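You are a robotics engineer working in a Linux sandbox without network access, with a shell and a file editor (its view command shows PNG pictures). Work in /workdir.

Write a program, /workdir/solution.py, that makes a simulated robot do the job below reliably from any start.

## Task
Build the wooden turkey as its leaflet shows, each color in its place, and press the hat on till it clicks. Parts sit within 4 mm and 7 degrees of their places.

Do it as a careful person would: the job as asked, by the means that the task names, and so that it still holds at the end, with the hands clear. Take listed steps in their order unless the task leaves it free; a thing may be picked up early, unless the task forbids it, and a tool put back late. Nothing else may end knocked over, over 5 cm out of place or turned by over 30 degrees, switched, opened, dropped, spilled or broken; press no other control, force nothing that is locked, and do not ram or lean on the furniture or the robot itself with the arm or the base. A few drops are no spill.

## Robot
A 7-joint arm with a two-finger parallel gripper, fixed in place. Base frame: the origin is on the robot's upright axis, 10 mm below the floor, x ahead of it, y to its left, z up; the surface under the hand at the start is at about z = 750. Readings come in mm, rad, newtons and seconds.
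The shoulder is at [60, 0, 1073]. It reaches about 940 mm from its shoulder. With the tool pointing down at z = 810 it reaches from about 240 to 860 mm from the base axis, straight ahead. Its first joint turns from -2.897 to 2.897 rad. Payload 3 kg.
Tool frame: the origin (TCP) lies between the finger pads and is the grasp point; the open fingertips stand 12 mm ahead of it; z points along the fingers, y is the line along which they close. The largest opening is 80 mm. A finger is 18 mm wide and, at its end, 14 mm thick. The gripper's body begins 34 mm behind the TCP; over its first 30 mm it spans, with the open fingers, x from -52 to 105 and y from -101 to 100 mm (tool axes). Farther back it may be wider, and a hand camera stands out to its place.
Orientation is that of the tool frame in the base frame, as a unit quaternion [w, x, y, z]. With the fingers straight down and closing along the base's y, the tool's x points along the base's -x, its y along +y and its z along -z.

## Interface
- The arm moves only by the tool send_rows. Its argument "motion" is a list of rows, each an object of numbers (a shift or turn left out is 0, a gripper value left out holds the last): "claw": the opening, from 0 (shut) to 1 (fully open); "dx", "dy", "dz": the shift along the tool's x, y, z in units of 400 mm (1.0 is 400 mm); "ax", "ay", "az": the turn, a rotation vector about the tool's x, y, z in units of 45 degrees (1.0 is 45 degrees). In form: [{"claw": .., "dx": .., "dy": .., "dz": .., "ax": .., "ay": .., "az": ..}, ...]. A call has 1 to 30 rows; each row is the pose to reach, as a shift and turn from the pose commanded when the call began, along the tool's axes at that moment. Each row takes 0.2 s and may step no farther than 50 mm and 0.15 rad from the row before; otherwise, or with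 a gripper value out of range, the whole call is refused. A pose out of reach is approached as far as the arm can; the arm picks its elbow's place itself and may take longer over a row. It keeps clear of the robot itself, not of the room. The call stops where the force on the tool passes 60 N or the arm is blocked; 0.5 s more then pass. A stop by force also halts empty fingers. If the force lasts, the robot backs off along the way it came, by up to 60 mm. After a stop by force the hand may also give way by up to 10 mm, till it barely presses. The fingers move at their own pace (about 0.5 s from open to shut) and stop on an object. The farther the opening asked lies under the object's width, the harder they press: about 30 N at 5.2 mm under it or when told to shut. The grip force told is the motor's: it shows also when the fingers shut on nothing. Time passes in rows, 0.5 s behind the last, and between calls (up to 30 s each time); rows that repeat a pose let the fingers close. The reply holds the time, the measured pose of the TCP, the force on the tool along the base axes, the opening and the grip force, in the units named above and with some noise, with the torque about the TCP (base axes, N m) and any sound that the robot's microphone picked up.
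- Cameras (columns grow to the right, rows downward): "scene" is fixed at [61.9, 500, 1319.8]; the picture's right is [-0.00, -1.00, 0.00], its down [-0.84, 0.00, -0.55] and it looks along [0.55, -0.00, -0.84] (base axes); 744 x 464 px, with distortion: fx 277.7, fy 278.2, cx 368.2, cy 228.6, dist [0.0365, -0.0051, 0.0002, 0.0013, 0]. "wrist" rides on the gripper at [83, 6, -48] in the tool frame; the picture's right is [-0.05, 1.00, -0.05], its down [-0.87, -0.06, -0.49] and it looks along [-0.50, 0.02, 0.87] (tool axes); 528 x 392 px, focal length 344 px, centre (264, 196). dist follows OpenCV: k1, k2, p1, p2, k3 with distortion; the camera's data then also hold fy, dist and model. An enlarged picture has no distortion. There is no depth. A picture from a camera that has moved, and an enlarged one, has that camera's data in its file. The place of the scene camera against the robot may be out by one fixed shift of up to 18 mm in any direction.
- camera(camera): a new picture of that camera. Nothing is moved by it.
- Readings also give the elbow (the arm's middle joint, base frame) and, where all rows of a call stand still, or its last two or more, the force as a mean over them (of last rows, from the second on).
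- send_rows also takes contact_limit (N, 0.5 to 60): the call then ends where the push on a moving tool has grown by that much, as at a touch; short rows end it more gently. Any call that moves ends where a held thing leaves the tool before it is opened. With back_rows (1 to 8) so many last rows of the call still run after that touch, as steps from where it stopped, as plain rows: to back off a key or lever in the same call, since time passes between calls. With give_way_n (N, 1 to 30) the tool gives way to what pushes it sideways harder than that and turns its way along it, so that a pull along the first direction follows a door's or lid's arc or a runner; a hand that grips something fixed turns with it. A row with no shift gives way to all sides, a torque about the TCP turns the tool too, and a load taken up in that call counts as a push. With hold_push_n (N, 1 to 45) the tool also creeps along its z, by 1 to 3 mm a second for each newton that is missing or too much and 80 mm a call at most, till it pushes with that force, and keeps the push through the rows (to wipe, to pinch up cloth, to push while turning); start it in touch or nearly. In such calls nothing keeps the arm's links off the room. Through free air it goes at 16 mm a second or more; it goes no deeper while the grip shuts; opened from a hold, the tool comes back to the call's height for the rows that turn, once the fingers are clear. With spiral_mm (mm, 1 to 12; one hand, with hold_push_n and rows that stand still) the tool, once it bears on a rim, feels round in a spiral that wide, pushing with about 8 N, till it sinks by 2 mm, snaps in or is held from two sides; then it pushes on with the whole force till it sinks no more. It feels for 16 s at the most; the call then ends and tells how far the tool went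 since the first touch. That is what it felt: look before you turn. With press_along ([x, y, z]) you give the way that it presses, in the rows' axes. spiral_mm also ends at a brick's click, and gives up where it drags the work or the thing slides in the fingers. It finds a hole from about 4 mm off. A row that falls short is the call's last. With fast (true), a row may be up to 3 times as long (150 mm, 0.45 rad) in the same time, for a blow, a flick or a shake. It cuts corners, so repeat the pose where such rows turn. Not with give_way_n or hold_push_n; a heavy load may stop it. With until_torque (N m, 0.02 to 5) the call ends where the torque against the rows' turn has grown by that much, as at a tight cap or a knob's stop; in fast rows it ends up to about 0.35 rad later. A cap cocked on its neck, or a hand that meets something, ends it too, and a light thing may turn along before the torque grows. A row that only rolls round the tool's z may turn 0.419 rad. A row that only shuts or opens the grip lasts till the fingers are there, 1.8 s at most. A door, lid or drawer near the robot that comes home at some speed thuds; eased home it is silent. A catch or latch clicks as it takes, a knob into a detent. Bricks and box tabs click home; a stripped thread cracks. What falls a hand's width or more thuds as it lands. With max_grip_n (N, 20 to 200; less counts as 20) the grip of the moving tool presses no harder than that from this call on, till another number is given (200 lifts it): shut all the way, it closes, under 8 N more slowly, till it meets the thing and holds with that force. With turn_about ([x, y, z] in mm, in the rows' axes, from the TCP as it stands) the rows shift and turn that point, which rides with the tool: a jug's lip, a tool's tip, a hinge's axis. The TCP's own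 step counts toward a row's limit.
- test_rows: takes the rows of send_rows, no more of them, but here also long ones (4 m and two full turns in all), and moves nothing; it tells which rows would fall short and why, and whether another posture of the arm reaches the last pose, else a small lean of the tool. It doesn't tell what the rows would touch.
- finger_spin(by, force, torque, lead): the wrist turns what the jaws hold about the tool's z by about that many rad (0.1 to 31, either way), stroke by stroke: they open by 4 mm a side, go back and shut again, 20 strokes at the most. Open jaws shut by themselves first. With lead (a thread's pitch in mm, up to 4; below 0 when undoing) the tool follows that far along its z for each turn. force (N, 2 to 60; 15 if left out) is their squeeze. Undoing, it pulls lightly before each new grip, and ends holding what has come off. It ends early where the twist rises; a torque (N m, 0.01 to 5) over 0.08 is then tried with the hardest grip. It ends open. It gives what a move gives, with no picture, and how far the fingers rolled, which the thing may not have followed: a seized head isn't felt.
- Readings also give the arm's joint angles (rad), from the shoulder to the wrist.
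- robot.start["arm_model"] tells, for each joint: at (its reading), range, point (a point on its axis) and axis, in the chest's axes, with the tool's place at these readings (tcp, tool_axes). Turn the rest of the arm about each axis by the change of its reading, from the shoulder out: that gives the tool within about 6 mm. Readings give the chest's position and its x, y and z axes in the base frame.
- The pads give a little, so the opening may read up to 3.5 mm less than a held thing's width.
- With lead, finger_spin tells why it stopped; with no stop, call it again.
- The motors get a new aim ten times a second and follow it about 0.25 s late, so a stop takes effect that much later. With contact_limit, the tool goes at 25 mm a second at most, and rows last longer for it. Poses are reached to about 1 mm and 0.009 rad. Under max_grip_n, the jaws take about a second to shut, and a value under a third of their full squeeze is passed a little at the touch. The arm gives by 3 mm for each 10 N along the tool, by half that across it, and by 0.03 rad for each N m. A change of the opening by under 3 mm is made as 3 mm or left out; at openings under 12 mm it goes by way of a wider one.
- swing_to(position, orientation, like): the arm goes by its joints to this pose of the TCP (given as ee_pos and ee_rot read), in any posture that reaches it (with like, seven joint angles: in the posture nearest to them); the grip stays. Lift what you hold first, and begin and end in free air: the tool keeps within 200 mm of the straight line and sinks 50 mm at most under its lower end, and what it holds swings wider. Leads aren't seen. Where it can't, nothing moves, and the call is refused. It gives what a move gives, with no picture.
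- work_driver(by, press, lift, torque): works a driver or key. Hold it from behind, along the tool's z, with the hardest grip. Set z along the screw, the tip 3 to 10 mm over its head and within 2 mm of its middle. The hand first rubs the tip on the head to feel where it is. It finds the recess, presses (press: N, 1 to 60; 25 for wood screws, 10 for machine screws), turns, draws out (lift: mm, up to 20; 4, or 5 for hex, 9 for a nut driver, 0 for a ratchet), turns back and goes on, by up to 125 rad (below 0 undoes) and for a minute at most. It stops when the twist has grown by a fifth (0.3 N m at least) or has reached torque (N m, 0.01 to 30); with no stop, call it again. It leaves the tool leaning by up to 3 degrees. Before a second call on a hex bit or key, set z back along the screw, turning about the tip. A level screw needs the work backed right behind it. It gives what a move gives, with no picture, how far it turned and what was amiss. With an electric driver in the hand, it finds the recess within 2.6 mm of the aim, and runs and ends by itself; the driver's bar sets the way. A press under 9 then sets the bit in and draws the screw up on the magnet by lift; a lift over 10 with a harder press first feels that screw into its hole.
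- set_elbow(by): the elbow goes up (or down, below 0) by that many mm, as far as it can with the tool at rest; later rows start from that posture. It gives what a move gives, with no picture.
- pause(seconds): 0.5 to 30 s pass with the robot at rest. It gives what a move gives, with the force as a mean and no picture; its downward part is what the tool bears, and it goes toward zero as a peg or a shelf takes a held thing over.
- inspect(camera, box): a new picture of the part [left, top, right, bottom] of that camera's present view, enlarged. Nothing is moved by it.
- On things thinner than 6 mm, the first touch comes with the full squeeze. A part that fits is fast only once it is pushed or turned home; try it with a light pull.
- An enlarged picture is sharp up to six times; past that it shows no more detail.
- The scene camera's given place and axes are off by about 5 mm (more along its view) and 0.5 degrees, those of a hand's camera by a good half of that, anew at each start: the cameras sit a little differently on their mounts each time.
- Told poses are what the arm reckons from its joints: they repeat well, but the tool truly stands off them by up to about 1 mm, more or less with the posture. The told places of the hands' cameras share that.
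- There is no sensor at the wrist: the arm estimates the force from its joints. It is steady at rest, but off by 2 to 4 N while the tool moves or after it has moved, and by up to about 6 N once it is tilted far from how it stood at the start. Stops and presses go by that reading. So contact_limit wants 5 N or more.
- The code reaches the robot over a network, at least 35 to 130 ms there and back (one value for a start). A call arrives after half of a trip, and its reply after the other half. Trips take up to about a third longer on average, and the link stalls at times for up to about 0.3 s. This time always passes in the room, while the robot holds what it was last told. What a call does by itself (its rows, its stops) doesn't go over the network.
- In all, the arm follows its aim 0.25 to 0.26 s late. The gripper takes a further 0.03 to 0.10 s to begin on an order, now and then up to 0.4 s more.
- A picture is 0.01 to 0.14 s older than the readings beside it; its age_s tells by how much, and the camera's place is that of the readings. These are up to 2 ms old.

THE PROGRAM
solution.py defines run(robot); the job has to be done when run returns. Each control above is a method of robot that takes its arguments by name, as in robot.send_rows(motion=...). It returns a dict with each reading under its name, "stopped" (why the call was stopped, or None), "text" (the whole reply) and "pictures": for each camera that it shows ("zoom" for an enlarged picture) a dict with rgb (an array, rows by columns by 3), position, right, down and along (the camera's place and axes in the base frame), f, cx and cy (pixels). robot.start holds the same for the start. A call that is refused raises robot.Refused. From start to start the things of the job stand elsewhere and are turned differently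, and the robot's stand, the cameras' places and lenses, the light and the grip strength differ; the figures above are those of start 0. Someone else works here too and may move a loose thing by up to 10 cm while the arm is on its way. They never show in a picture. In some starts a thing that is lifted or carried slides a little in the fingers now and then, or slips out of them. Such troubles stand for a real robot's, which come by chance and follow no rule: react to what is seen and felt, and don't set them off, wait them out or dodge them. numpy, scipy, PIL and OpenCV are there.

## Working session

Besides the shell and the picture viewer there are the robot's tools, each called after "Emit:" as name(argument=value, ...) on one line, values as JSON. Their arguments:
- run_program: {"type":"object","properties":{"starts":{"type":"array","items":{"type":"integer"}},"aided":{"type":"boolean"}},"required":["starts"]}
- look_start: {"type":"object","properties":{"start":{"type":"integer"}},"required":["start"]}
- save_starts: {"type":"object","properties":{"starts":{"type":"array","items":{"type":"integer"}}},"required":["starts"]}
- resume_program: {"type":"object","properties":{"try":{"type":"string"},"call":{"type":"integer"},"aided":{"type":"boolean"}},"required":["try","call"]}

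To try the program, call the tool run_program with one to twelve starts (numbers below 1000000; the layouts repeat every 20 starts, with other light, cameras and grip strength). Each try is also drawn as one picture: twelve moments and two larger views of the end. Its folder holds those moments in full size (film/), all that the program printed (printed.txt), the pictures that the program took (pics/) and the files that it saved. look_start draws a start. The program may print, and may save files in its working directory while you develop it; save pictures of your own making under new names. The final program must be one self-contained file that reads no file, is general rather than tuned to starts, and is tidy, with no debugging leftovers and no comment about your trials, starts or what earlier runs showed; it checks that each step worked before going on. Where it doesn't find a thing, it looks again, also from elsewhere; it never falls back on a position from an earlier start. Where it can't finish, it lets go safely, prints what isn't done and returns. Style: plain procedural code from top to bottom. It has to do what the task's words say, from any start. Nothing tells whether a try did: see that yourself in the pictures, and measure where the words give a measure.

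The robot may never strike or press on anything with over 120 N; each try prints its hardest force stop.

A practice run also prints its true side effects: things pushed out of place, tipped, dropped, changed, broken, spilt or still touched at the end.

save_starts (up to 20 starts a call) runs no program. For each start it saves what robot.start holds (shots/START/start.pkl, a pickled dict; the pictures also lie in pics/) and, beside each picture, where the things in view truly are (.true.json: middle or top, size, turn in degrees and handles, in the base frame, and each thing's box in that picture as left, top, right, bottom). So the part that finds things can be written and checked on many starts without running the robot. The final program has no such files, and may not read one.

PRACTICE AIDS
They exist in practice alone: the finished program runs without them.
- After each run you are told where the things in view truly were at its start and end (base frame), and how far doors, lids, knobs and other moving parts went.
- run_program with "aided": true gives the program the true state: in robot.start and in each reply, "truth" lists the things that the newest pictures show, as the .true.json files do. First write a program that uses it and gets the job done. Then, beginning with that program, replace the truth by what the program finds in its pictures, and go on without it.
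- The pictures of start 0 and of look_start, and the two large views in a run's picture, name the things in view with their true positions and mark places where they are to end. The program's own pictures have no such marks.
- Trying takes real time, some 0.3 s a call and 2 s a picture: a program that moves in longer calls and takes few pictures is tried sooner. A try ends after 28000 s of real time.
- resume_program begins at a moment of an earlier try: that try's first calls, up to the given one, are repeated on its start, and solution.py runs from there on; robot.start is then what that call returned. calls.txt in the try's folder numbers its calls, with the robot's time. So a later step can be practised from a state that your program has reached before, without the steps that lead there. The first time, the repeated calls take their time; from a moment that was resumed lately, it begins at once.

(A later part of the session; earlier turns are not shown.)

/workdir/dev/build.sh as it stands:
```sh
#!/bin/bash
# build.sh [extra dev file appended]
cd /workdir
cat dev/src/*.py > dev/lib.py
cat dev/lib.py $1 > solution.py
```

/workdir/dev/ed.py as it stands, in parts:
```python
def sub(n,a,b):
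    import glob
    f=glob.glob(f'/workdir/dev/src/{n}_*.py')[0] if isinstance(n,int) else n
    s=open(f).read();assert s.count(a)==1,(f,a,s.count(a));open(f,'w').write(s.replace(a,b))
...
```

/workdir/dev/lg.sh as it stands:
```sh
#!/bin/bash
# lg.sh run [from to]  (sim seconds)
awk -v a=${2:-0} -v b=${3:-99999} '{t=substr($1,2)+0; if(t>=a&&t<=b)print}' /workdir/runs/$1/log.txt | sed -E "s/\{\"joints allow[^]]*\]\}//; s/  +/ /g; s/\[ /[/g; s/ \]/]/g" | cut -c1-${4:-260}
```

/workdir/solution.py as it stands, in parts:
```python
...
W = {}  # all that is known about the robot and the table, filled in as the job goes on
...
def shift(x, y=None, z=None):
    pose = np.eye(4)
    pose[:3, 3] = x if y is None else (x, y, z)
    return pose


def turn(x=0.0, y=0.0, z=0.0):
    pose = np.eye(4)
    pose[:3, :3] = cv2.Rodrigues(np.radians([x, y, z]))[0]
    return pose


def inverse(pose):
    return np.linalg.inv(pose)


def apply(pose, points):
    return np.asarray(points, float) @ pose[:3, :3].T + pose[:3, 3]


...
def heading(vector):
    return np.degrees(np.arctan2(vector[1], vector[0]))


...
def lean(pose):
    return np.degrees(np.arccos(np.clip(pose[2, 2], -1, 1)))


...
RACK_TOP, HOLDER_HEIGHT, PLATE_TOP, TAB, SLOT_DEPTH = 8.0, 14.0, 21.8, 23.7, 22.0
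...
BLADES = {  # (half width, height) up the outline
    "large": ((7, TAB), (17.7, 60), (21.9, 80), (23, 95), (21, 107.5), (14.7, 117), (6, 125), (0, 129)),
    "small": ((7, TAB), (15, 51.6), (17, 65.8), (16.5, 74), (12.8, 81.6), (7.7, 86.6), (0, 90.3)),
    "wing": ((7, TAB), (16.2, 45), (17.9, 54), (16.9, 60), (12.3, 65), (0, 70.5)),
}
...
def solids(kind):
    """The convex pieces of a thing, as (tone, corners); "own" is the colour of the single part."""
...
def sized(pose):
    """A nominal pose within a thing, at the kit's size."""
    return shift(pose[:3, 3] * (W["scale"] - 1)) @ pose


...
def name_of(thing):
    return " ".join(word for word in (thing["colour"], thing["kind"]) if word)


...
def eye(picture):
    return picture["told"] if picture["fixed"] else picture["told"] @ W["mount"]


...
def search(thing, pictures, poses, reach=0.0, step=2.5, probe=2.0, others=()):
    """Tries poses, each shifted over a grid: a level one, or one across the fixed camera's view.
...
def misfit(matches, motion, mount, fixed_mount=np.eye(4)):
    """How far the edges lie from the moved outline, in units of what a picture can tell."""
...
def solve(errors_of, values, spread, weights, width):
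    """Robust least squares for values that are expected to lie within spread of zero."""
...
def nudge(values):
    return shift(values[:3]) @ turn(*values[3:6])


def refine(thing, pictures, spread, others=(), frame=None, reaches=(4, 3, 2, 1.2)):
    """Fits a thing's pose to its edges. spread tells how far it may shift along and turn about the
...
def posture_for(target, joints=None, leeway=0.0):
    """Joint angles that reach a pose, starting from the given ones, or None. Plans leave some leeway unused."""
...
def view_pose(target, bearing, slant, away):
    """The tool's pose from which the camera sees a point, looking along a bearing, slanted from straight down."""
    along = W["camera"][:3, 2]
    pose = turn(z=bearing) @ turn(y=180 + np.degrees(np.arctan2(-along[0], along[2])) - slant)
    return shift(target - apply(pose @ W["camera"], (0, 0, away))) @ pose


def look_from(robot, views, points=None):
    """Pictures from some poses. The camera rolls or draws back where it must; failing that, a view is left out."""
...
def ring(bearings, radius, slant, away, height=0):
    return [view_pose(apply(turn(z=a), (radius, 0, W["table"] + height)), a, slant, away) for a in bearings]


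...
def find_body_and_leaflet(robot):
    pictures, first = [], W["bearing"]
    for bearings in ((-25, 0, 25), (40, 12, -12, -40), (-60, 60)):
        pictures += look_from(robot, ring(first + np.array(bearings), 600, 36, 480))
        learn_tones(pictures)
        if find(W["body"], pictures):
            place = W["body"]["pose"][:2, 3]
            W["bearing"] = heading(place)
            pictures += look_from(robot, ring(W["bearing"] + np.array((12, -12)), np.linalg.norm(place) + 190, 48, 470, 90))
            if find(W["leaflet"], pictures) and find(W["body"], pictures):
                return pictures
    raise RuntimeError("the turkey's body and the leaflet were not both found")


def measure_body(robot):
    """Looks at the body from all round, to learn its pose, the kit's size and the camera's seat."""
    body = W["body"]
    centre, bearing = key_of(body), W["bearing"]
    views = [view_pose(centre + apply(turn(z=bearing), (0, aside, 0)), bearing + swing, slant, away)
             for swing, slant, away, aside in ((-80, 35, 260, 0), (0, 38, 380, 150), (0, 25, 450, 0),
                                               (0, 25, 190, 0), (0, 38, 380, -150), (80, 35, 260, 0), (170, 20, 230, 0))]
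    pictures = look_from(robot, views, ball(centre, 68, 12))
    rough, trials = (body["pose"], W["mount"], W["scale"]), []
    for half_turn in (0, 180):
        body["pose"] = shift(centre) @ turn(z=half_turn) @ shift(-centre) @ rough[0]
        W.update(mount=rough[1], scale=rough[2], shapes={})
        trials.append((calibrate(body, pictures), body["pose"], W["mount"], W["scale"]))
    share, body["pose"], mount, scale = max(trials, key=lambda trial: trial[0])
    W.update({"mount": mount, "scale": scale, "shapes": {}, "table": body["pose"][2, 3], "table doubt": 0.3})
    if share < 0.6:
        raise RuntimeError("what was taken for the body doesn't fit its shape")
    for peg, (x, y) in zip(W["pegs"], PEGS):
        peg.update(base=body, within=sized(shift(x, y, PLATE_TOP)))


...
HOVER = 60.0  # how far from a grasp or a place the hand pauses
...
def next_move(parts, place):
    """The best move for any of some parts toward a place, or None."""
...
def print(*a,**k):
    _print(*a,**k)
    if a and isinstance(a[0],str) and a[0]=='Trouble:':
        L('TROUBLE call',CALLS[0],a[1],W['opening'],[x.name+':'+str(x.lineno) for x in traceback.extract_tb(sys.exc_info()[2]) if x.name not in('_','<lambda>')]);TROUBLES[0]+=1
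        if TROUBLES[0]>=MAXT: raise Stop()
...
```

```bash
cd /workdir; cat dev/src/6_work.py
```

```text
# ---------------------------------------------------------------- handling parts

LOOSE, RIDING, FLAT = (3, 3, 0.7, 1.5, 1.5, 4), (1, 1, 1, 2, 2, 2), (4, 4, 0.5, 0.1, 0.1, 2)  # spreads of a fit
RIMS = {"body": 17.5, "holder": 9.5, "peg": 7.0, "head": 5.0}  # a part that stops higher over its seat has missed it
ASIDES = ((2, 0), (-2, 0), (1, 1.8), (-1, -1.8), (-1, 1.8), (1, -1.8))  # where it is then tried


def place_at(thing, pose):
    thing["pose"] = pose
    if thing["base"]:
        thing["within"] = inverse(thing["base"]["pose"]) @ pose
    known_things()


def follow(thing, pictures, reach, spread, changes=(np.eye(4),)):
    """Fits anew a thing that may have shifted by so much, after one of some changes. False where it is seen to be gone."""
    others, poses = neighbours(thing, thing["pose"]), [thing["pose"] @ change for change in changes]
    if sum(len(outline(thing, picture, 160, blockers(picture, others))[0]) for picture in pictures) < 20:
        return True
    starts = (thing["pose"], search(thing, pictures, poses, reach, 1.4, 1.2, others)[0][1])
    fits = [refine(dict(thing, pose=pose), pictures, spread, others, reaches=(3, 2, 1.2)) for pose in starts]
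    pose, share = fits[int(fits[1][1] > fits[0][1] + 0.05)]
    if share > 0.4:
        place_at(thing, pose)
    return share > 0.4


def close_pictures(robot, spot, radius, bearing, ways=((-55, 38), (0, 22), (55, 38))):
    views = [view_pose(spot, bearing + aside, slant, 150 + 1.2 * radius) for aside, slant in ways]
    return look_from(robot, views, ball(spot, radius, 8))


def turkey_pictures(robot, aside):
    return close_pictures(robot, key_of(W["body"]) + (0, 0, 15), 135, heading(W["body"]["pose"][:, 1]) + aside,
                          ((-60, 36), (0, 40), (60, 36), (180, 22)))


def other_poses(part):
    """Groups of poses that a part seen from afar may have instead."""
    kind, pose, centre = part["kind"], part["pose"], shift(middle_of(part))
    if kind == "head" and lean(pose) > 15:
        pivot = sized(shift(0, 0, BALL))
        level = pose @ pivot @ turn(z=heading(pose[2]))
        return [[level @ turn(y=tip) @ turn(z=roll) @ inverse(pivot) for roll in range(0, 360, 15)] for tip in (-10, 0, 10)]
    propped = [centre @ turn(*way) @ inverse(centre) @ pose for way in lathe(((14, 0), (28, 0)), 10)]
    groups = [propped] + [[resting(kind, turned, key_of(part)) for turned in turns] for turns in ways_to_rest(kind)]
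    if kind in BLADES and lean(pose) > 15:  # it may be end for end
        groups.append([other @ sized(shift(0, 0, BLADES[kind][-1][1] + TAB + 10)) @ turn(y=180) for other in (pose, *propped)])
    return groups


def examine(robot, part):
    """Finds from near just how a loose part stands or lies."""
    pictures = close_pictures(robot, middle_of(part), shape(part["kind"])["radius"] + 15, heading(middle_of(part)))
    others, fits = neighbours(part, part["pose"]), []
    for poses in [[part["pose"]]] + other_poses(part):
        merit, pose = settle(part, search(part, pictures, poses, 8, 2, 1.5, others)[0][1], pictures)
        fits.append((merit + 0.03 * (lean(pose) < 5), pose))
    merit, pose = max(fits, key=lambda fit: fit[0])
    if merit < (0.3 if was_missed(part, pose) else 0.42):
        part.setdefault("missed at", []).append(key_of(part))
        raise RuntimeError(f"the {name_of(part)} is not where it was")
    place_at(part, pose)
    for holder in of_kind("holder"):
        if 20 < distance(holder["pose"], pose) < 120:
            follow(holder, pictures, 4, FLAT)


def fetch(robot, plan):
    """Takes hold of a part and lifts it out of where it is."""
    part, width, (joints, way) = plan["part"], plan["width"], plan["take"]
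    W["failed"].append(tool_on(part, plan["grasp"]))  # till it has worked
    set_grip(robot, width + SLACK + sway(part))
    travel(robot, tool_on(part, plan["grasp"]) @ shift(0, 0, -HOVER), joints)
    W["retreat"] = W["aim"]
    for back in (32, 0):
        if not follow(part, [look(robot, corners_of(part))], 4, FLAT if lean(part["pose"]) > 89 else LOOSE):
            raise RuntimeError(f"the {name_of(part)} is not under the hand")
        goal = tool_on(part, plan["grasp"]) @ shift(0, 0, -back)
        if not try_move(robot, goal, 2.5 + back / 3, contact_limit=9):
            if distance(W["tool"], goal) > 3.5:
                raise RuntimeError(f"something is in the way to the {name_of(part)}")
            move(robot, shift(0, 0, 0.8) @ W["tool"])
    off = apply(inverse(W["tool"]), W["aim"][:3, 3]) * (1, 0, 1)
    set_grip(robot, 0, 28 if part["kind"] == "pumpkin" and width < 15 else 70)
    if not max(1.5, 0.95 * width - 4.2) < W["opening"] < width + 3:
        raise RuntimeError(f"the fingers missed the {name_of(part)}")
    W.update({"held": part, "in hand": shift(off) @ inverse(W["aim"]) @ squared(part),
              "retreat": shift(way) @ W["aim"], "unsure": False, "misses": 0})
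    part["base"] = part["seat"] = None
    move(robot, shift(unit(way) * SLOT_DEPTH) @ W["aim"], 3, contact_limit=20)
    move(robot, W["retreat"], 15)
    W["failed"].pop()
    check_hold(look(robot, room_of(part, 8)), -0.03)


def drag(robot, part):
    """Draws a part that can't be taken where it lies into the open, under a light press of the fingertips."""
    plan = None if part["base"] or part["kind"] in (*BLADES, "head") and lean(part["pose"]) < 15 else best_drag(part)
    if not plan:
        raise RuntimeError(f"no way was found to bring the {name_of(part)} to its place")
    tool, way = plan
    W["failed"].append(tool)  # another touch is tried if this one leaves it where it is
    set_grip(robot, 0)
    travel(robot, shift(0, 0, HOVER) @ tool)
    W["retreat"] = W["aim"]
    move(robot, shift(0, 0, 6) @ tool, 5, contact_limit=9)
    pressing = {"hold_push_n": 7, "press_along": (-tool[2, :3]).tolist()}
    note(robot.send_rows(motion=[{"dz": 0.0}] * 15, **pressing))
    try_move(robot, shift(way) @ W["aim"], 5.6, contact_limit=16, **pressing)
    place_at(part, shift((W["tool"] - tool)[:3, 3] * (1, 1, 0)) @ part["pose"])
    W["retreat"] = shift(0, 0, HOVER) @ W["aim"]
    move(robot, W["retreat"], 8)
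    W["retreat"] = None
    set_grip(robot, 80)


def slip_turns():
    """How a part may have turned between the fingers, in the tool's frame."""
    rocks = (0,) if W["opening"] < 7 else (-12, 0, 12)
    return [turn(x=rock) @ turn(y=a) for a in range(-20, 21, 4) for rock in rocks]


def check_hold(picture, margin=0.06):
    """Sees how the held part sits between the fingers; it may have slid or turned there."""
    part, tool, picture = W["held"], W["tool"], dict(picture, load=[])
    others = neighbours(part, part["pose"])
    spread = (0.7, 0.3, 0.7, 0.7, 2, 0.7) if W["opening"] < 7 else (1, 0.5, 1, 2, 2, 2)
    sinking = -unit(tool[2, :3] * (1, 0, 1))
    slips = [tool @ turned @ W["in hand"] for turned in slip_turns()]
    slips += [tool @ shift(way * far) @ W["in hand"] for way in (sinking, -W["in hand"][:3, 2] * (1, 0, 1))
              for far in range(-6, 25, 3)]
    if part["kind"] == "head":
        slips += [part["pose"] @ turn(z=a) for a in range(-24, 25, 6)]
    starts = [part["pose"]] + [pose for _, pose in search(part, [picture], slips, probe=1.5, others=others)[:2]]
    fits = [refine(dict(part, pose=pose), [picture], spread, others, tool) for pose in starts]
    pose, share = max(fits, key=lambda fit: fit[1] + 0.08 * (fit is fits[0]))
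    if share > max(0.6, refine(part, [picture], (0.01,) * 6, others, reaches=(1.2,))[1] + margin):
        W["unsure"] |= np.linalg.norm(corners_of(part) - corners_of(dict(part, pose=pose)), axis=1).max() > 2.5
        part["pose"], W["in hand"] = pose, inverse(tool) @ pose


def side_view(part, picture):
    """The pose in which the fixed camera seems to show the held part, or None."""
    tool, ahead = picture["tool"], unit(middle_of(part) - eye(picture)[:3, 3])
    slips = [shift(ahead * depth) @ tool @ turned @ W["in hand"] for depth in (-16, 0, 16) for turned in slip_turns()]
    pose, share = max((refine(dict(part, pose=pose), [picture], (9, 9, 9, 2, 5, 2), frame=tool)
                       for _, pose in search(part, [picture], slips, 42, 2)[:4]), key=lambda fit: fit[1])
    return pose if share > 0.4 else None


def fit_hold(part, sights):
    """The part's pose in the hand that agrees best with all its (picture, seeming pose)."""
    values, held = np.zeros(12), W["in hand"]
    matches = [(found, pose) for picture, pose in sights for found in match(dict(part, pose=pose), [picture], 1.5, ())]

    def errors_of(v):
        return np.concatenate([misfit([found], found[0]["tool"] @ nudge(v) @ held @ inverse(pose), W["mount"], nudge(v[6:]))
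                               for found, pose in matches])

    loose = 1 if W["opening"] < 7 else 8
    for width in (40, 12, 4, 2):
        values = solve(errors_of, values, (15, loose / 2, 15, loose, 15, loose, 14, 14, 14, 0.5, 0.5, 0.5),
                       np.concatenate([found[4] for found, _ in matches]), width)
    return nudge(values) @ held


def measure_hold(robot):
    """Shows the held part to the fixed camera too, since one view can't tell a slide from a turn.
    Two poses of the hand tell the part's place in it from the error in that camera's place."""
    part, sights = W["held"], []
    W.update(retreat=None, unsure=False)
    for tool in showing_poses():
        travel(robot, tool)
        near, W["unsure"] = dict(look(robot, room_of(part, 12)), load=[]), False
        check_hold(near)
        far = dict(look(robot, room_of(part, 40), "scene"), load=[])
        sights += [(near, part["pose"]), (far, side_view(part, far))]
    if sights and not W["unsure"] and all(pose is not None for _, pose in sights):
        W["in hand"] = fit_hold(part, sights)
        part["pose"] = W["tool"] @ W["in hand"]


def check_base(robot, base, pictures):
    """Sees the held part and what it is to go on in one picture, so that the camera's errors cancel.
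    The picture joins the given ones, which were taken since the last touch. Tells whether all is in its place."""
    seen = base if not base or base["kind"] == "holder" else W["body"]
    points = [corners_of(thing) for thing in (W["held"], base) if thing and thing is not W["body"]]
    pictures.append(look(robot, np.vstack(points + [ball(key_of(W["body"]), 65, 8)] * (seen is W["body"]))))
    check_hold(pictures[-1])
    if seen and not follow(seen, pictures, 8, FLAT if seen is W["body"] else (0.4,) * 6):
        return False
    return not base or base["kind"] != "head" or follow(base, pictures, 3, RIDING)


def press(robot, out, force, rest):
    """Presses the held part toward its seat, and eases off again to the force that was felt at rest."""
    if force > 45:
        try_move(robot, shift(-out * force / 2.5) @ W["aim"], 1, contact_limit=force)
    else:
        along = (-out @ W["aim"][:3, :3]).tolist()
        note(robot.send_rows(motion=[{"dz": 0.0}] * 15, hold_push_n=force, press_along=along))
    for _ in range(6):
        push = W["force"] @ out - rest
        if push < 3:
            break
        try_move(robot, shift(out * 0.35 * push) @ W["aim"], 2)
    W["aim"] = W["tool"]


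def goal_of(plan):
    return pose_at(plan["base"], plan["within"])


def to_go(plan):
    return goal_of(plan)[:3, 3] - plan["part"]["pose"][:3, 3]


def over(plan, way):
    return shift(way) @ goal_of(plan) @ inverse(W["in hand"])


def line_up(robot, plan, out, pictures):
    """Brings the held part just over its seat, by sight. Tells whether all is ready to set it in."""
    for _ in range(3):
        if not try_move(robot, over(plan, out * NEAR), 5, contact_limit=9):
            return False
        if not check_base(robot, plan["base"], pictures):
            return False
        if W["unsure"] or np.linalg.norm(to_go(plan) + out * NEAR) < 2:
            break
    return not W["unsure"]


def lower(robot, plan, out, seat, height):
    """Lowers the tool from a height toward a pose, till the part bears. Returns how far that is from home."""
    if try_move(robot, shift(out * height) @ seat, 2, contact_limit=7):
        try_move(robot, shift(-out) @ seat, 1.2, contact_limit=7)
    return -to_go(plan) @ out


def set_in(robot, plan, out):
    """Sets the held part into its seat, and feels for that where it is upright. Tells whether it is home."""
    base, rest, W["clicked"] = plan["base"], W["force"] @ out, False
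    across = goal_of(plan)[:3, 1::-1]
    seat = shift(to_go(plan) + W["tool"][:3, 3] - W["aim"][:3, 3]) @ W["aim"]
    if W["misses"] > 1:
        seat = shift(across @ ASIDES[(W["misses"] - 2) % len(ASIDES)]) @ seat
    short = lower(robot, plan, out, seat, NEAR - 5)
    if not base:
        return short < 12
    rim = RIMS[base["kind"]]
    for aside in ASIDES:
        if rim < short < rim + 8 and out[2] > 0.95:
            try_move(robot, shift(out * 4) @ W["aim"], 2)
            short = lower(robot, plan, out, shift(across @ aside) @ seat, short + 4)
    if 2 < short < rim:
        try_move(robot, shift(-out * short) @ W["aim"], 1.2, contact_limit=11)
    if base["kind"] == "head":
        for force in (44, 56):
            if not W["clicked"] and -to_go(plan) @ out < 4.5:
                press(robot, out, force, rest)
        return W["clicked"]
    if base is W["body"] and -to_go(plan) @ out < 3.5:
        check_base(robot, base, [])
    return -to_go(plan) @ out < 3.5 and np.linalg.norm(to_go(plan)) < 7


def put(robot, plan):
    """Brings the held part to a place, sets it in and lets it go. Keeps hold of it where that fails."""
    part, base, (joints, way), pictures = W["held"], plan["base"], plan["leave"], []
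    out, W["retreat"] = unit(way), None
    travel(robot, raised(over(plan, way), over(plan, way)[2, 3] + ABOVE), joints)
    part["seat"] = (base, plan["within"]) if base and base["kind"] != "holder" else None  # it may also fall into it
    if not check_base(robot, base, pictures):
        raise RuntimeError(f"the {name_of(base)} is not where it was")
    if W["unsure"]:
        return
    W["retreat"] = W["aim"]
    move(robot, over(plan, way), 5, contact_limit=12)
    W["retreat"] = W["aim"]
    if line_up(robot, plan, out, pictures) and set_in(robot, plan, out):
        part["base"] = base if part["seat"] else None
        place_at(part, goal_of(plan))
        if base and base["kind"] == "head":  # the two are one piece from now on
            W.update({"hat is on": True, "shapes": {}, "things": [t for t in W["things"] if t is not part]})
        let_go(robot, plan["width"])
    else:
        W.update(unsure=True, misses=W["misses"] + 1)
        back = max(np.linalg.norm(way), NEAR + 12) + to_go(plan) @ out
        try_move(robot, shift(out * back) @ W["aim"], 3, contact_limit=20)


def let_go(robot, width):
    W.update(held=None, retreat=W["aim"] @ shift(0, 0, -HOVER))
    set_grip(robot, width + SLACK)
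    if not try_move(robot, W["retreat"], 4, contact_limit=12):
        move(robot, W["retreat"], 4, contact_limit=12)
    W["retreat"] = None


def put_aside(robot):
    part = W["held"]
    for places in waiting_places(part):
        plan = best_move(part, places, surroundings(part), {})
        if plan:
            return put(robot, plan)
    raise RuntimeError(f"there is no room to put the {name_of(part)} down")


# ---------------------------------------------------------------- the job

PATIENCE = 12  # after so many troubles at one stage of the job it is given up


def is_home(part):
    """Whether a part sits as it should in the seat that it was put in."""
    if not part["base"] or part["pose"] is None or part["kind"] == "hat" and not W.get("hat is on"):
        return False
    off = shift(0, 0, -15) @ inverse(part["seat"][1]) @ part["within"] @ shift(0, 0, 15)
    return np.linalg.norm(off[:3, 3]) < 2.7 and lean(off) < 6


def sits_in(part, place):
    return is_home(part) and part["base"] is place[2] and distance(part["seat"][1], place[3]) < 1


def open_places(places):
    return [place for place in places if not any(sits_in(part, place) for part in W["parts"])]


def next_move(parts, place):
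    """The best move for any of some parts toward a place, or None."""
    for direct in (True, False):
        plans = [plan for plan in (plan_for(part, *place[2:], direct) for part in parts) if plan]
        best = min(plans, key=lambda plan: plan["cost"], default=None)
        if best and best["cost"] < EASY:
            break
    return best


def advance(robot, place):
    """Moves a part to a place, or to where it can be taken better."""
    if W["held"]:
        if W["unsure"]:
            measure_hold(robot)
        plan = (W["held"]["kind"], W["held"]["colour"]) == place[:2] and W["misses"] < 6 and next_move([W["held"]], place)
        return put(robot, plan) if plan else put_aside(robot)
    parts = [part for part in of_kind(place[0]) if part["colour"] == place[1] and not is_home(part)]
    parts = [part for part in parts if part["base"]] or parts
    if not parts:
        raise RuntimeError(f"no {place[1]} {place[0]} was found")
    plan = len(parts) > 1 and next_move(parts, place)
    part = plan["part"] if plan else parts[0]
    if not part["base"]:
        examine(robot, part)
    plan = next_move([part], place)
    if not plan:
        return drag(robot, part)
    stand = plan["base"]
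    if stand and stand["kind"] == "holder":
        if not follow(stand, close_pictures(robot, middle_of(stand), 35, heading(middle_of(stand))), 8, FLAT):
            raise RuntimeError("a holder is not where it was")
    fetch(robot, plan)
    if not W["unsure"]:
        put(robot, plan)


def check_turkey(robot):
    """Looks the turkey over, twice where something seems amiss, and notes how each part sits on it."""
    pictures, mounted = [], [thing for thing in W["things"] if thing["seat"] and thing is not W["held"]]
    play = [shift(0, 0, z + 11) @ turn(x=a, y=b) @ shift(0, 0, -11)
            for z in range(0, 21, 4) for a in ((0,) if z else (0, -2.3, 2.3)) for b in (0, -3, 3)]
    for aside in (0, 28):
        pictures += turkey_pictures(robot, aside)
        if not follow(W["body"], pictures, 10, FLAT):
            raise RuntimeError("the body is not where it was")
        for part in mounted:
            part["base"], part["within"] = part["seat"]
        for part in mounted:
            known_things()
            if part["pose"] is None or not follow(part, pictures, 3, (2.5, 2.5, 2, 3, 3, 3), play):
                part["pose"] = part["base"] = None
        if all(is_home(part) for part in mounted):
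            break
    for part in mounted:
        part["seat"] = part["seat"] if part["base"] else None


def find_turkey(pictures):
    """Looks for the body round where it last stood, with the help of what is mounted on it, and then everywhere."""
    body, last = W["body"], W["body"]["pose"]
    turkey, views = dict(body, kind="turkey"), best_views(pictures, key_of(body))
    W["shapes"].pop("turkey", None)
    rough = search(turkey, views, [last @ turn(z=a) for a in range(-48, 49, 8)], 130, 5, 5)[:2]
    moved = search(turkey, views, [pose @ turn(z=a) for _, pose in rough for a in (-5, -2.5, 0, 2.5, 5)], 8, 2, 2.5)[0][1]
    merit, pose = max((settle(body, start, views) for start in (last, moved)), key=lambda fit: fit[0])
    if merit > 0.3:
        place_at(body, pose)
    elif not find(body, pictures):
        place_at(body, last)
        raise RuntimeError("the body was not found")


def find_body_again(robot):
    """Measures the body from its rough pose, in which front and back may be mixed up."""
    body, pictures, centre = W["body"], turkey_pictures(robot, 0), shift(key_of(W["body"]))
    fits = []
    for half_turn in (0, 180):
        poses = [centre @ turn(z=half_turn + a) @ inverse(centre) @ body["pose"] for a in range(-12, 13, 3)]
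        others = neighbours(body, poses[4])
        for _, pose in search(body, pictures, poses, 16, 1.5, 1.2, others)[:2]:
            fits.append(refine(dict(body, pose=pose), pictures, FLAT, neighbours(body, pose), reaches=(3, 2, 1.2)))
    pose, share = max(fits, key=lambda fit: fit[1])
    if share < 0.45:
        raise RuntimeError("the body is not where it was thought to be")
    place_at(body, pose)


def shove(robot, tool, way, length, opening, force):
    """Pushes along the ground with the fingers, from a pose where they touch. Returns how far they got."""
    set_grip(robot, opening)
    travel(robot, shift(way * -12 + (0, 0, HOVER)) @ tool)
    W["retreat"] = W["aim"]
    move(robot, shift(way * -12) @ tool, 5, contact_limit=10)
    try_move(robot, shift(way * length) @ tool, 5.6, contact_limit=force)
    gone, W["retreat"] = way @ (W["aim"] - tool)[:3, 3], shift(way * -12 + (0, 0, HOVER)) @ W["aim"]
    move(robot, shift(way * -12) @ W["aim"])
    move(robot, W["retreat"], 15)
    W["retreat"] = None
    return gone


def bring_near(robot, steps):
    """Shifts the body where the hand would not get to all its places."""
    for _ in range(4):
        push = best_push(steps)
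        if not push:
            break
        length, tool, way = push
        place_at(W["body"], shift(way * shove(robot, tool, way, length, 36, 25)) @ W["body"]["pose"])
        find_body_again(robot)


def build(robot, steps):
    due = []
    if not W["held"]:
        bring_near(robot, steps)
    for step in steps:
        due += step
        for _ in range(10 + 3 * len(step)):
            if not open_places(due):
                break
            advance(robot, open_places(due)[0])
            if not open_places(due):
                check_turkey(robot)
        if open_places(due):
            raise RuntimeError("a part does not stay in its place")


def back_off(robot):
    """Gets the hand clear after some trouble."""
    note(robot.pause(seconds=1.0))
    if not W["held"] and W["reply"]["grasp_force"] > 5:
        set_grip(robot, max(13, W["opening"] + 7))
    if W["retreat"] is not None:
        try_move(robot, W["retreat"], 4, contact_limit=25)
    W.update(retreat=None, unsure=True)
    try_move(robot, raised(W["aim"], W["table"] + 250), 10, contact_limit=15)


def look_again(robot, offset):
    """Goes over the whole table for what has moved or fallen."""
    pictures = survey(robot, offset)
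    find_turkey(pictures)
    for thing in of_kind("rack") + of_kind(*KIT):
        if thing is not W["held"] and not thing["base"]:
            place_at(thing, confirmed_pose(thing, pictures))
    find_body_again(robot)
    if len(of_kind("rack")) < 2:
        find_racks(pictures)
    check_turkey(robot)
    for part in W["parts"]:
        if part["pose"] is None:
            find(part, pictures)


def give_up(robot, steps):
    """Puts down what is held and tells what is not done."""
    for _ in range(5):
            back_off(robot)
            if W["held"]:
                measure_hold(robot)
                put_aside(robot)
        if not W["held"]:
            break
    left = [f"{colour} {kind}" for kind, colour, _, _ in open_places(sum(steps, []))]
    print("Not done:", ", ".join(left) or ("the last check" if steps else "the whole turkey"))


def run(robot):
    wake(robot)
    steps, setbacks = [], []
    while not setbacks or setbacks.count(setbacks[-1]) < PATIENCE:
        try:
            if setbacks:
                back_off(robot)
            if steps:
                look_again(robot, (0, 7, -7)[len(setbacks) % 3])
            else:
                steps = leaflet_steps(take_stock(robot))
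            build(robot, steps)
            print("The turkey is built.")
            return
        except Exception as trouble:  # whatever it is, the way on is to get clear and look again
            print("Trouble:", trouble)
            setbacks.append(len(open_places(sum(steps, []))))
    give_up(robot, steps)
```

```bash
cd /workdir; ls runs | tail -14; for r in runs/040*; do echo "== $r $(tail -1 $r/log.txt)"; grep -E "TROUBLE|set_in False|lower short|REFUSED" $r/log.txt | cut -c1-170; done
```

```text
039_start137
039_start139
040_start140
040_start141
040_start143
040_start144
040_start145
040_start146
040_start147
040_start152
040_start154
040_start155
040_start158
040_start159
== runs/040_start140 [1178|130] END
== runs/040_start141 [1226|146] END
[460|74] REFUSED swing_to it found no way there; nothing moved [622.5204377194827, 133.3127575632166, 1048.2111844870915] [0.5469388112470369, 0.47287912812745503, -0.143
== runs/040_start143 [1251|135] END
[904|106] REFUSED swing_to it found no way there; nothing moved [249.6784012409531, 455.69363969547294, 981.9032401962094] [1.5004632595370633, 0.5114730569735229, -0.116
[1219|132]   lower short 11.4
== runs/040_start144 [1439|195] END
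[1055|161]   lower short 10.0
[1059|161]   lower short 9.9
[1063|161]   lower short 13.0
[1067|161]   lower short 12.9
[1072|161]   lower short 12.9
[1076|161]   lower short 13.1
[1080|161]   lower short 12.8
[1080|161]   set_in False [-2.8  0.7 12.8] 
== runs/040_start145 [1190|181] END
== runs/040_start146 [1407|159] END
[424|73]   lower short 3.7
[426|73]   set_in False [-0.2  0.2  3.6] 
[518|82] REFUSED swing_to it found no way there; nothing moved [390.0921269778319, 490.1298006512583, 1010.8508093831076] [1.2697646945954995, 0.6694488324040007, -0.1499
[663|96]   lower short 24.6
[667|96]   lower short 25.2
[671|96]   lower short 25.5
[671|96]   set_in False [-0.5 -2.1 25.5] 
[759|102]   lower short 3.6
[760|102]   set_in False [0.2 0.1 3.6] 
[862|115] REFUSED swing_to it found no way there; nothing moved [367.65816593754636, 505.0306580091958, 1023.2767130292356] [1.3127069263360414, 0.6100002702382649, -0.15
[887|115]   lower short 3.3
[889|116]   set_in False [0.2 0.7 4.4] 
== runs/040_start147 [1275|179] END
[506|109] REFUSED swing_to it found no way there; nothing moved [628.9502490911831, 232.57689120071043, 950.4564200663209] [0.7241381900686856, 0.6599872029414225, -0.179
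[1247|176]   lower short 9.8
== runs/040_start152 [1397|234] END
[548|116] REFUSED swing_to it found no way there; nothing moved [468.20313789788065, 366.12679191202744, 1022.9220966943814] [1.0354420637531025, 0.5625951976318995, -0.2
== runs/040_start154 [1241|126] END
== runs/040_start155 [1276|225] END
== runs/040_start158 [1322|149] END
[459|61] REFUSED swing_to it found no way there; nothing moved [469.3564810481256, 369.3861973112468, 988.5632990583872] [0.9878695069424253, 0.06313565872246847, -0.1063
[726|86] REFUSED swing_to it found no way there; nothing moved [428.00343758421525, 386.5962360573516, 896.7675416906377] [1.2134374869380486, 0.3947490376048577, -0.1900
[844|95] TROUBLE call 542 the brown head is not where it was 40.9 ['run:2082', 'build:2023', 'advance:1925', 'examine:1631']
== runs/040_start159 [1681|223] END
[1048|152] TROUBLE call 661 the brown head slipped out of the fingers 0.0 ['run:2082', 'build:2023', 'advance:1935', 'put:1842', 'travel:808', 'swing:775', 'note:711']
[1372|190] TROUBLE call 877 the black hat slipped out of the fingers 0.0 ['run:2082', 'build:2023', 'advance:1933', 'fetch:1661', 'move:729', 'try_move:725', 'note:711']
```

```bash
cd /workdir; dev/build.sh; python - <<'E'
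import ast,re,collections
s=open('solution.py').read();t=ast.parse(s)
names=collections.Counter(n.id for n in ast.walk(t) if isinstance(n,ast.Name) and isinstance(n.ctx,ast.Load))
for n in t.body:
    if isinstance(n,(ast.FunctionDef,ast.ClassDef)) and not names[n.name]: print('unused fn',n.name)
    if isinstance(n,ast.Assign):
        for x in ast.walk(n):
            if isinstance(x,ast.Name) and isinstance(x.ctx,ast.Store) and not names[x.id]: print('unused const',x.id)
for f in ast.walk(t):
    if isinstance(f,ast.FunctionDef):
        st={x.id for x in ast.walk(f) if isinstance(x,ast.Name) and isinstance(x.ctx,ast.Store)}|{a.arg for a in f.args.args}
        ld={x.id for x in ast.walk(f) if isinstance(x,ast.Name) and isinstance(x.ctx,ast.Load)}
        u=st-ld-{'_'}
        if u: print(f.name,u)
print([ (i+1,len(l)) for i,l in enumerate(s.split('\n')) if len(l)>120])
keys=collections.Counter(re.findall(r'W(?:\[|\.get\()"([^"]+)"',s));print(keys)
print([f.name for f in t.body if isinstance(f,ast.FunctionDef) and names[f.name]==1])
E
grep -nE "start|trial|try " solution.py | grep -E "#|\"\"\"" ; grep -n "open(\|pickle\|truth" solution.py; python -m pyflakes solution.py; python -m pycodestyle --max-line-length=130 solution.py | head
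```

```text
unused fn run
[(144, 125), (643, 121), (802, 123), (1103, 124), (1115, 121), (1155, 121), (1540, 126), (1585, 123), (1613, 124), (1617, 127), (1727, 124), (1916, 122), (1965, 122)]
Counter({'aim': 30, 'body': 27, 'held': 27, 'table': 18, 'retreat': 18, 'tool': 14, 'scale': 13, 'in hand': 13, 'things': 11, 'opening': 10, 'arm': 8, 'bearing': 8, 'camera': 8, 'unsure': 8, 'parts': 7, 'mount': 7, 'neutral': 6, 'hand': 5, 'failed': 5, 'shapes': 4, 'chest': 4, 'clutter': 4, 'clicked': 4, 'lenses': 4, 'table tone': 4, 'leaflet': 4, 'pegs': 4, 'misses': 4, 'scene gain': 3, 'fence': 3, 'joints': 3, 'hat is on': 2, 'tones': 2, 'finger': 2, 'reply': 2, 'table doubt': 2, 'force': 2})
['marks', 'skin', 'veined', 'hidden', 'find_edges', 'calibrate', 'likely_spots', 'sightings', 'is_taken', 'find_parts', 'find_clutter', 'find_body_and_leaflet', 'measure_body', 'read_leaflet', 'wake', 'take_stock', 'grasp_shapes', 'sight_cost', 'free_spots', 'plan_for', 'showing_poses', 'take_cost', 'useful_drags', 'best_drag', 'possible_pushes', 'best_push', 'leaflet_steps', 'other_poses', 'examine', 'fetch', 'drag', 'side_view', 'fit_hold', 'press', 'line_up', 'set_in', 'let_go', 'sits_in', 'advance', 'find_turkey', 'shove', 'bring_near', 'build', 'look_again', 'give_up']
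627:    """Joint angles that reach a pose, starting from the given ones, or None. Plans leave some leeway unused."""
1169:    """Takes down what the robot tells of itself at the start."""
python3.13: No module named pyflakes
python3.13: No module named pycodestyle
```

```bash
cd /workdir; dev/lg.sh 040_start144 1020 1150 200; echo; dev/lg.sh 040_start146 400 470 200
```

```text
[1022|160] follow brown head [155] [0.93, 0.93] [0.1 0.1 -0.1 0.1 0.1 0.1] 
[1031|160] hold 156 [0.9, 0.89, 0.91, 0.78] [0.2 -1. 0.3 -0.3 -0.3 -0.8] w 33.0 
[1031|160] PUT call 595 brown head cost 4.7 to holder
[1044|161] hold 157 [0.92, 0.94, 0.94, 0.88] [-0. 0. 0. -0. 0. 0.] w 32.8 
[1044|161] follow holder [157] [] [0. -0. 0. 0. -0. -0.] 
[1050|161] hold 158 [0.92, 0.93, 0.94, 0.89] [0. 0. 0. -0. 0. 0.] w 32.8 
[1050|161] follow holder [157, 158] [0.86, 0.86] [0.2 -0.4 0.7 0.1 0.1 0.] 
[1055|161] mv [-0.3 0.7 11.] F [-0.6 0.3 1.9] stopped in row 18: the force on the tool changed by as much as was ask 
[1055|161] lower short 10.0
[1059|161] mv [-0.5 0.2 10.9] F [-0.7 -0.1 2.] stopped in row 8: the force on the tool changed by as much as was aske 
[1059|161] lower short 9.9
[1063|161] mv [0.9 0.4 14.] F [-0.1 -0.4 -0.1] stopped in row 5: the force on the tool changed by as much as was aske 
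[1063|161] lower short 13.0
[1065|161] mv [0.2 -1.2 -0.5] F [-0.6 -1.2 1.1] None 
[1067|161] mv [0.1 -0.2 13.9] F [-0.1 -1.7 2.4] stopped in row 8: the force on the tool changed by as much as was aske 
[1067|161] lower short 12.9
[1072|161] mv [-0.2 -0.1 13.9] F [0.2 -1. 2.1] stopped in row 7: the force on the tool changed by as much as was aske 
[1072|161] lower short 12.9
[1076|161] mv [0.2 -0.4 14.1] F [0.6 0.3 2.6] stopped in row 7: the force on the tool changed by as much as was aske 
[1076|161] lower short 13.1
[1080|161] mv [-0.3 0.2 13.8] F [0.8 -0.5 1.5] stopped in row 8: the force on the tool changed by as much as was aske 
[1080|161] lower short 12.8
[1080|161] set_in False [-2.8 0.7 12.8] 
[1084|161] ADV call 625
[1086|162] mv [-0.3 -1.5 0.9] F [-0.8 1. -1.] None 
[1094|162] hold 159 [0.9, 0.9, 0.84, 0.7] [3. -5.1 0.7 -4. -2.2 0.] w 32.8 UNSURE
[1100|163] hold 161 [0.8, 0.8, 0.81, 0.81] [0. 0. -0. -0. 0. 0.] w 32.8 
[1101|164] MEASURE 162 [0.86, 0.86, 0.87] [1.4 0.7 -1. 3.2 -5.5 3.] 
[1101|168] PUT call 637 brown head cost 3.3 to holder
[1116|168] hold 163 [0.92, 0.93, 0.94, 0.85] [0.3 -0.3 -0.1 0.4 0.5 0.7] w 32.8 
[1116|168] follow holder [163] [] [0. 0. -0. -0. -0. -0.] 
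[1122|168] hold 164 [0.91, 0.92, 0.92, 0.9] [0. 0. 0. -0. -0. -0.] w 32.8 
[1122|168] follow holder [163, 164] [0.86, 0.86] [0.1 -0.1 0.1 0. 0. 0.] 
[1128|168] set_in True [-0.3 -0.1 -0.9] 
[1128|168] release F [-0.2 0.3 0.5]
[1134|168] ADV call 650
[1149|169] EXAMINE brown head 167 [0.85, 0.85, 0.07, 0.85] [-0.6 0.2 -2.7 -0.2 0. 0.3] at [45.3 541. 794.8] lean 0.1
[1149|172] FETCH call 660 brown head cost 0.6 w 34.7 tilt 10 to body

[408|73] hold 74 [0.9, 0.9, 0.9, 0.84] [0.2 -0.5 -0.3 -0.1 -0.1 0.7] w 5.0 
[408|73] PUT call 268 yellow large cost 1.2 to body
[412|73] hold 75 [0.88, 0.89, 0.89, 0.86] [0. 0. 0. 0. 0. 0.] w 4.6 
[412|73] follow body [75] [0.91, 0.91] [-0.5 0.3 -0.2 0. -0. 0.1] 
[418|73] hold 76 [0.88, 0.89, 0.89, 0.84] [0. 0. 0. 0. 0. 0.] w 4.6 
[418|73] follow body [75, 76] [0.92, 0.92] [0.1 -0. 0.1 -0. -0. 0.] 
[424|73] mv [-0. 0.2 4.7] F [-0.4 -0.6 1.8] stopped in row 24: the force on the tool changed by as much as was ask 
[424|73] lower short 3.7
[426|73] mv [0.2 0.3 3.6] F [-1.9 -2.6 10.3] None 
[426|73] set_in False [-0.2 0.2 3.6] 
[430|73] ADV call 279
[436|74] hold 77 [0.82, 0.84, 0.84, 0.79] [0. 0. 0. 0. 0. 0.] w 4.6 
[442|74] hold 79 [0.85, 0.87, 0.85, 0.79] [-1.6 0.2 -0.1 0.1 0.7 0.3] w 4.6 
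[443|75] MEASURE 80 [0.94, 0.94, 0.94] [-0.2 0.2 3.3 0. -0.1 -0.3] 
[443|75] PUT call 291 yellow large cost 0.2 to body
[446|75] hold 81 [0.89, 0.89, 0.89, 0.89] [0. 0. 0. -0. -0. 0.] w 4.6 
[446|75] follow body [81] [0.91, 0.91] [0. -0.2 -0.1 -0. -0. -0.] 
[452|75] hold 82 [0.87, 0.87, 0.87, 0.86] [0. -0. 0. -0. -0. 0.] w 4.6 
[452|75] follow body [81, 82] [0.92, 0.92] [-0.1 0.1 -0.1 -0. -0. 0.] 
[459|75] mv [0.5 0. 1.6] F [-0.8 -0.7 4.] None 
[460|75] hold 83 [0.88, 0.86, 0.86, 0.91] [0. 0. 0. -0. -0. -0.] w 4.6 
[460|75] follow body [83] [0.92, 0.92] [-0.2 0.2 0.3 -0. -0. -0.1] 
[460|75] set_in True [0.3 -0.1 0.3] 
[460|75] release F [-0.7 -0.7 4.]
```

```bash
cd /workdir; cat dev/ed.py; awk 'length>120{print FILENAME": "FNR": "$0}' dev/src/*.py
```

```text
def sub(n,a,b):
    import glob
    f=glob.glob(f'/workdir/dev/src/{n}_*.py')[0] if isinstance(n,int) else n
    s=open(f).read();assert s.count(a)==1,(f,a,s.count(a));open(f,'w').write(s.replace(a,b))
def fn(name,text):
    """replace a top-level function"""
    import glob,re
    for f in glob.glob('/workdir/dev/src/*.py'):
        s=open(f).read();m=re.search(r'^def '+name+r'\(.*?(?=^\S|\Z)',s+'',re.S|re.M)
        if m:
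            e=re.search(r'\n[^\s)]',s[m.start():]);end=m.start()+1+e.start() if e else len(s)
            old=s[m.start():end];tail=old[len(old.rstrip('\n')):]
            open(f,'w').write(s[:m.start()]+(text.strip('\n')+tail if text else '')+s[end:]);return
    raise KeyError(name)
dev/src/1_model.py: 144:         return solids("body") + [(name_of(part), apply(part["within"], solids(part["kind"])[0][1] * W["scale"]) / W["scale"])
dev/src/3_arm.py: 48:             step = ease * free + usable.T @ np.linalg.solve(usable @ usable.T + 0.002 * np.eye(6), error - usable @ ease)
dev/src/3_arm.py: 207:         detour = [np.r_[end[0] + inward * (np.radians(W["bearing"]) - end[0]), end[1:]] for end in (first, last) if inward]
dev/src/4_find.py: 250:             pictures += look_from(robot, ring(W["bearing"] + np.array((12, -12)), np.linalg.norm(place) + 190, 48, 470, 90))
dev/src/4_find.py: 262:                                                (0, 25, 190, 0), (0, 38, 380, -150), (80, 35, 260, 0), (170, 20, 230, 0))]
dev/src/4_find.py: 302:             pose, share = refine(dict(leaflet, pose=pose), [picture], (4, 4, 2, 0.5, 0.5, 3), frame=shift(panel.mean(0)))
dev/src/5_plan.py: 334:                     and all(posture_for(shift(0, 0, z) @ pose) is not None for pose in (path[0], path[-1]) for z in (0, 60))):
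dev/src/6_work.py: 18:     """Fits anew a thing that may have shifted by so much, after one of some changes. False where it is seen to be gone."""
dev/src/6_work.py: 46:         return [[level @ turn(y=tip) @ turn(z=roll) @ inverse(pivot) for roll in range(0, 360, 15)] for tip in (-10, 0, 10)]
dev/src/6_work.py: 50:         groups.append([other @ sized(shift(0, 0, BLADES[kind][-1][1] + TAB + 10)) @ turn(y=180) for other in (pose, *propped)])
dev/src/6_work.py: 160:         return np.concatenate([misfit([found], found[0]["tool"] @ nudge(v) @ held @ inverse(pose), W["mount"], nudge(v[6:]))
dev/src/6_work.py: 349:         plan = (W["held"]["kind"], W["held"]["colour"]) == place[:2] and W["misses"] < 6 and next_move([W["held"]], place)
dev/src/6_work.py: 398:     moved = search(turkey, views, [pose @ turn(z=a) for _, pose in rough for a in (-5, -2.5, 0, 2.5, 5)], 8, 2, 2.5)[0][1]
```

```bash
cd /workdir/dev; cat > /tmp/e.py <<'E'
from ed import *
sub(1,'''        return solids("body") + [(name_of(part), apply(part["within"], solids(part["kind"])[0][1] * W["scale"]) / W["scale"])
                                 for part in W["parts"] if part["base"] is W["body"]]
''','''        scale, mounted = W["scale"], [part for part in W["parts"] if part["base"] is W["body"]]
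        return solids("body") + [(name_of(part), apply(part["within"], solids(part["kind"])[0][1] * scale) / scale)
                                 for part in mounted]
''')
sub(3,'''            step = ease * free + usable.T @ np.linalg.solve(usable @ usable.T + 0.002 * np.eye(6), error - usable @ ease)
''','''            damped = usable @ usable.T + 0.002 * np.eye(6)
            step = ease * free + usable.T @ np.linalg.solve(damped, error - usable @ ease)
''')
sub(3,'''        detour = [np.r_[end[0] + inward * (np.radians(W["bearing"]) - end[0]), end[1:]] for end in (first, last) if inward]
''','''        detour = [np.r_[end[0] + inward * (np.radians(W["bearing"]) - end[0]), end[1:]]
                  for end in (first, last) if inward]
''')
sub(4,'''            W["bearing"] = heading(place)
            pictures += look_from(robot, ring(W["bearing"] + np.array((12, -12)), np.linalg.norm(place) + 190, 48, 470, 90))
''','''            W["bearing"], behind = heading(place), np.linalg.norm(place) + 190
            pictures += look_from(robot, ring(W["bearing"] + np.array((12, -12)), behind, 48, 470, 90))
''')
sub(4,'''    views = [view_pose(centre + apply(turn(z=bearing), (0, aside, 0)), bearing + swing, slant, away)
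             for swing, slant, away, aside in ((-80, 35, 260, 0), (0, 38, 380, 150), (0, 25, 450, 0),
                                               (0, 25, 190, 0), (0, 38, 380, -150), (80, 35, 260, 0), (170, 20, 230, 0))]
''','''    sides = ((-80, 35, 260, 0), (0, 38, 380, 150), (0, 25, 450, 0), (0, 25, 190, 0), (0, 38, 380, -150),
             (80, 35, 260, 0), (170, 20, 230, 0))
    views = [view_pose(centre + apply(turn(z=bearing), (0, aside, 0)), bearing + angle, slant, away)
             for angle, slant, away, aside in sides]
''')
sub(4,'''            pose, share = refine(dict(leaflet, pose=pose), [picture], (4, 4, 2, 0.5, 0.5, 3), frame=shift(panel.mean(0)))
''','''            pose, share = refine(dict(leaflet, pose=pose), [picture], (4, 4, 2, 0.5, 0.5, 3),
                                 frame=shift(panel.mean(0)))
''')
sub(5,'''                    and all(posture_for(shift(0, 0, z) @ pose) is not None for pose in (path[0], path[-1]) for z in (0, 60))):
''','''                    and all(posture_for(shift(0, 0, z) @ pose) is not None
                            for pose in (path[0], path[-1]) for z in (0, HOVER))):
''')
sub(6,'''    """Fits anew a thing that may have shifted by so much, after one of some changes. False where it is seen to be gone."""
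''','''    """Fits anew a thing that may have shifted by so much, after one of some changes.
    Returns False where it is seen to be gone."""
''')
sub(6,'''        return [[level @ turn(y=tip) @ turn(z=roll) @ inverse(pivot) for roll in range(0, 360, 15)] for tip in (-10, 0, 10)]
''','''        return [[level @ turn(y=tip) @ turn(z=roll) @ inverse(pivot) for roll in range(0, 360, 15)]
                for tip in (-10, 0, 10)]
''')
sub(6,'''    if kind in BLADES and lean(pose) > 15:  # it may be end for end
        groups.append([other @ sized(shift(0, 0, BLADES[kind][-1][1] + TAB + 10)) @ turn(y=180) for other in (pose, *propped)])
''','''    if kind in BLADES and lean(pose) > 15:
        end_for_end = sized(shift(0, 0, BLADES[kind][-1][1] + TAB + 10)) @ turn(y=180)
        groups.append([other @ end_for_end for other in (pose, *propped)])
''')
sub(6,'''        return np.concatenate([misfit([found], found[0]["tool"] @ nudge(v) @ held @ inverse(pose), W["mount"], nudge(v[6:]))
                               for found, pose in matches])
''','''        hold, fixed_mount = nudge(v) @ held, nudge(v[6:])
        return np.concatenate([misfit([found], found[0]["tool"] @ hold @ inverse(pose), W["mount"], fixed_mount)
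                               for found, pose in matches])
''')
sub(6,'''        plan = (W["held"]["kind"], W["held"]["colour"]) == place[:2] and W["misses"] < 6 and next_move([W["held"]], place)
''','''        is_due = (W["held"]["kind"], W["held"]["colour"]) == place[:2]
        plan = is_due and W["misses"] < 6 and next_move([W["held"]], place)
''')
sub(6,'''    moved = search(turkey, views, [pose @ turn(z=a) for _, pose in rough for a in (-5, -2.5, 0, 2.5, 5)], 8, 2, 2.5)[0][1]
''','''    finer = [pose @ turn(z=a) for _, pose in rough for a in (-5, -2.5, 0, 2.5, 5)]
    moved = search(turkey, views, finer, 8, 2, 2.5)[0][1]
''')
E
PYTHONPATH=$PYTHONPATH:. python /tmp/e.py; cd ..; dev/build.sh; python -c "import solution"; awk 'length>120' solution.py; wc solution.py; rm -rf __pycache__; df -h . | tail -1; du -sh runs; cp solution.py bak/solution_ctx10_a.py
```

```text
  2100  13448 105412 solution.py
/dev/vda        252G   11G   71G  14% /
9.1G	runs
```

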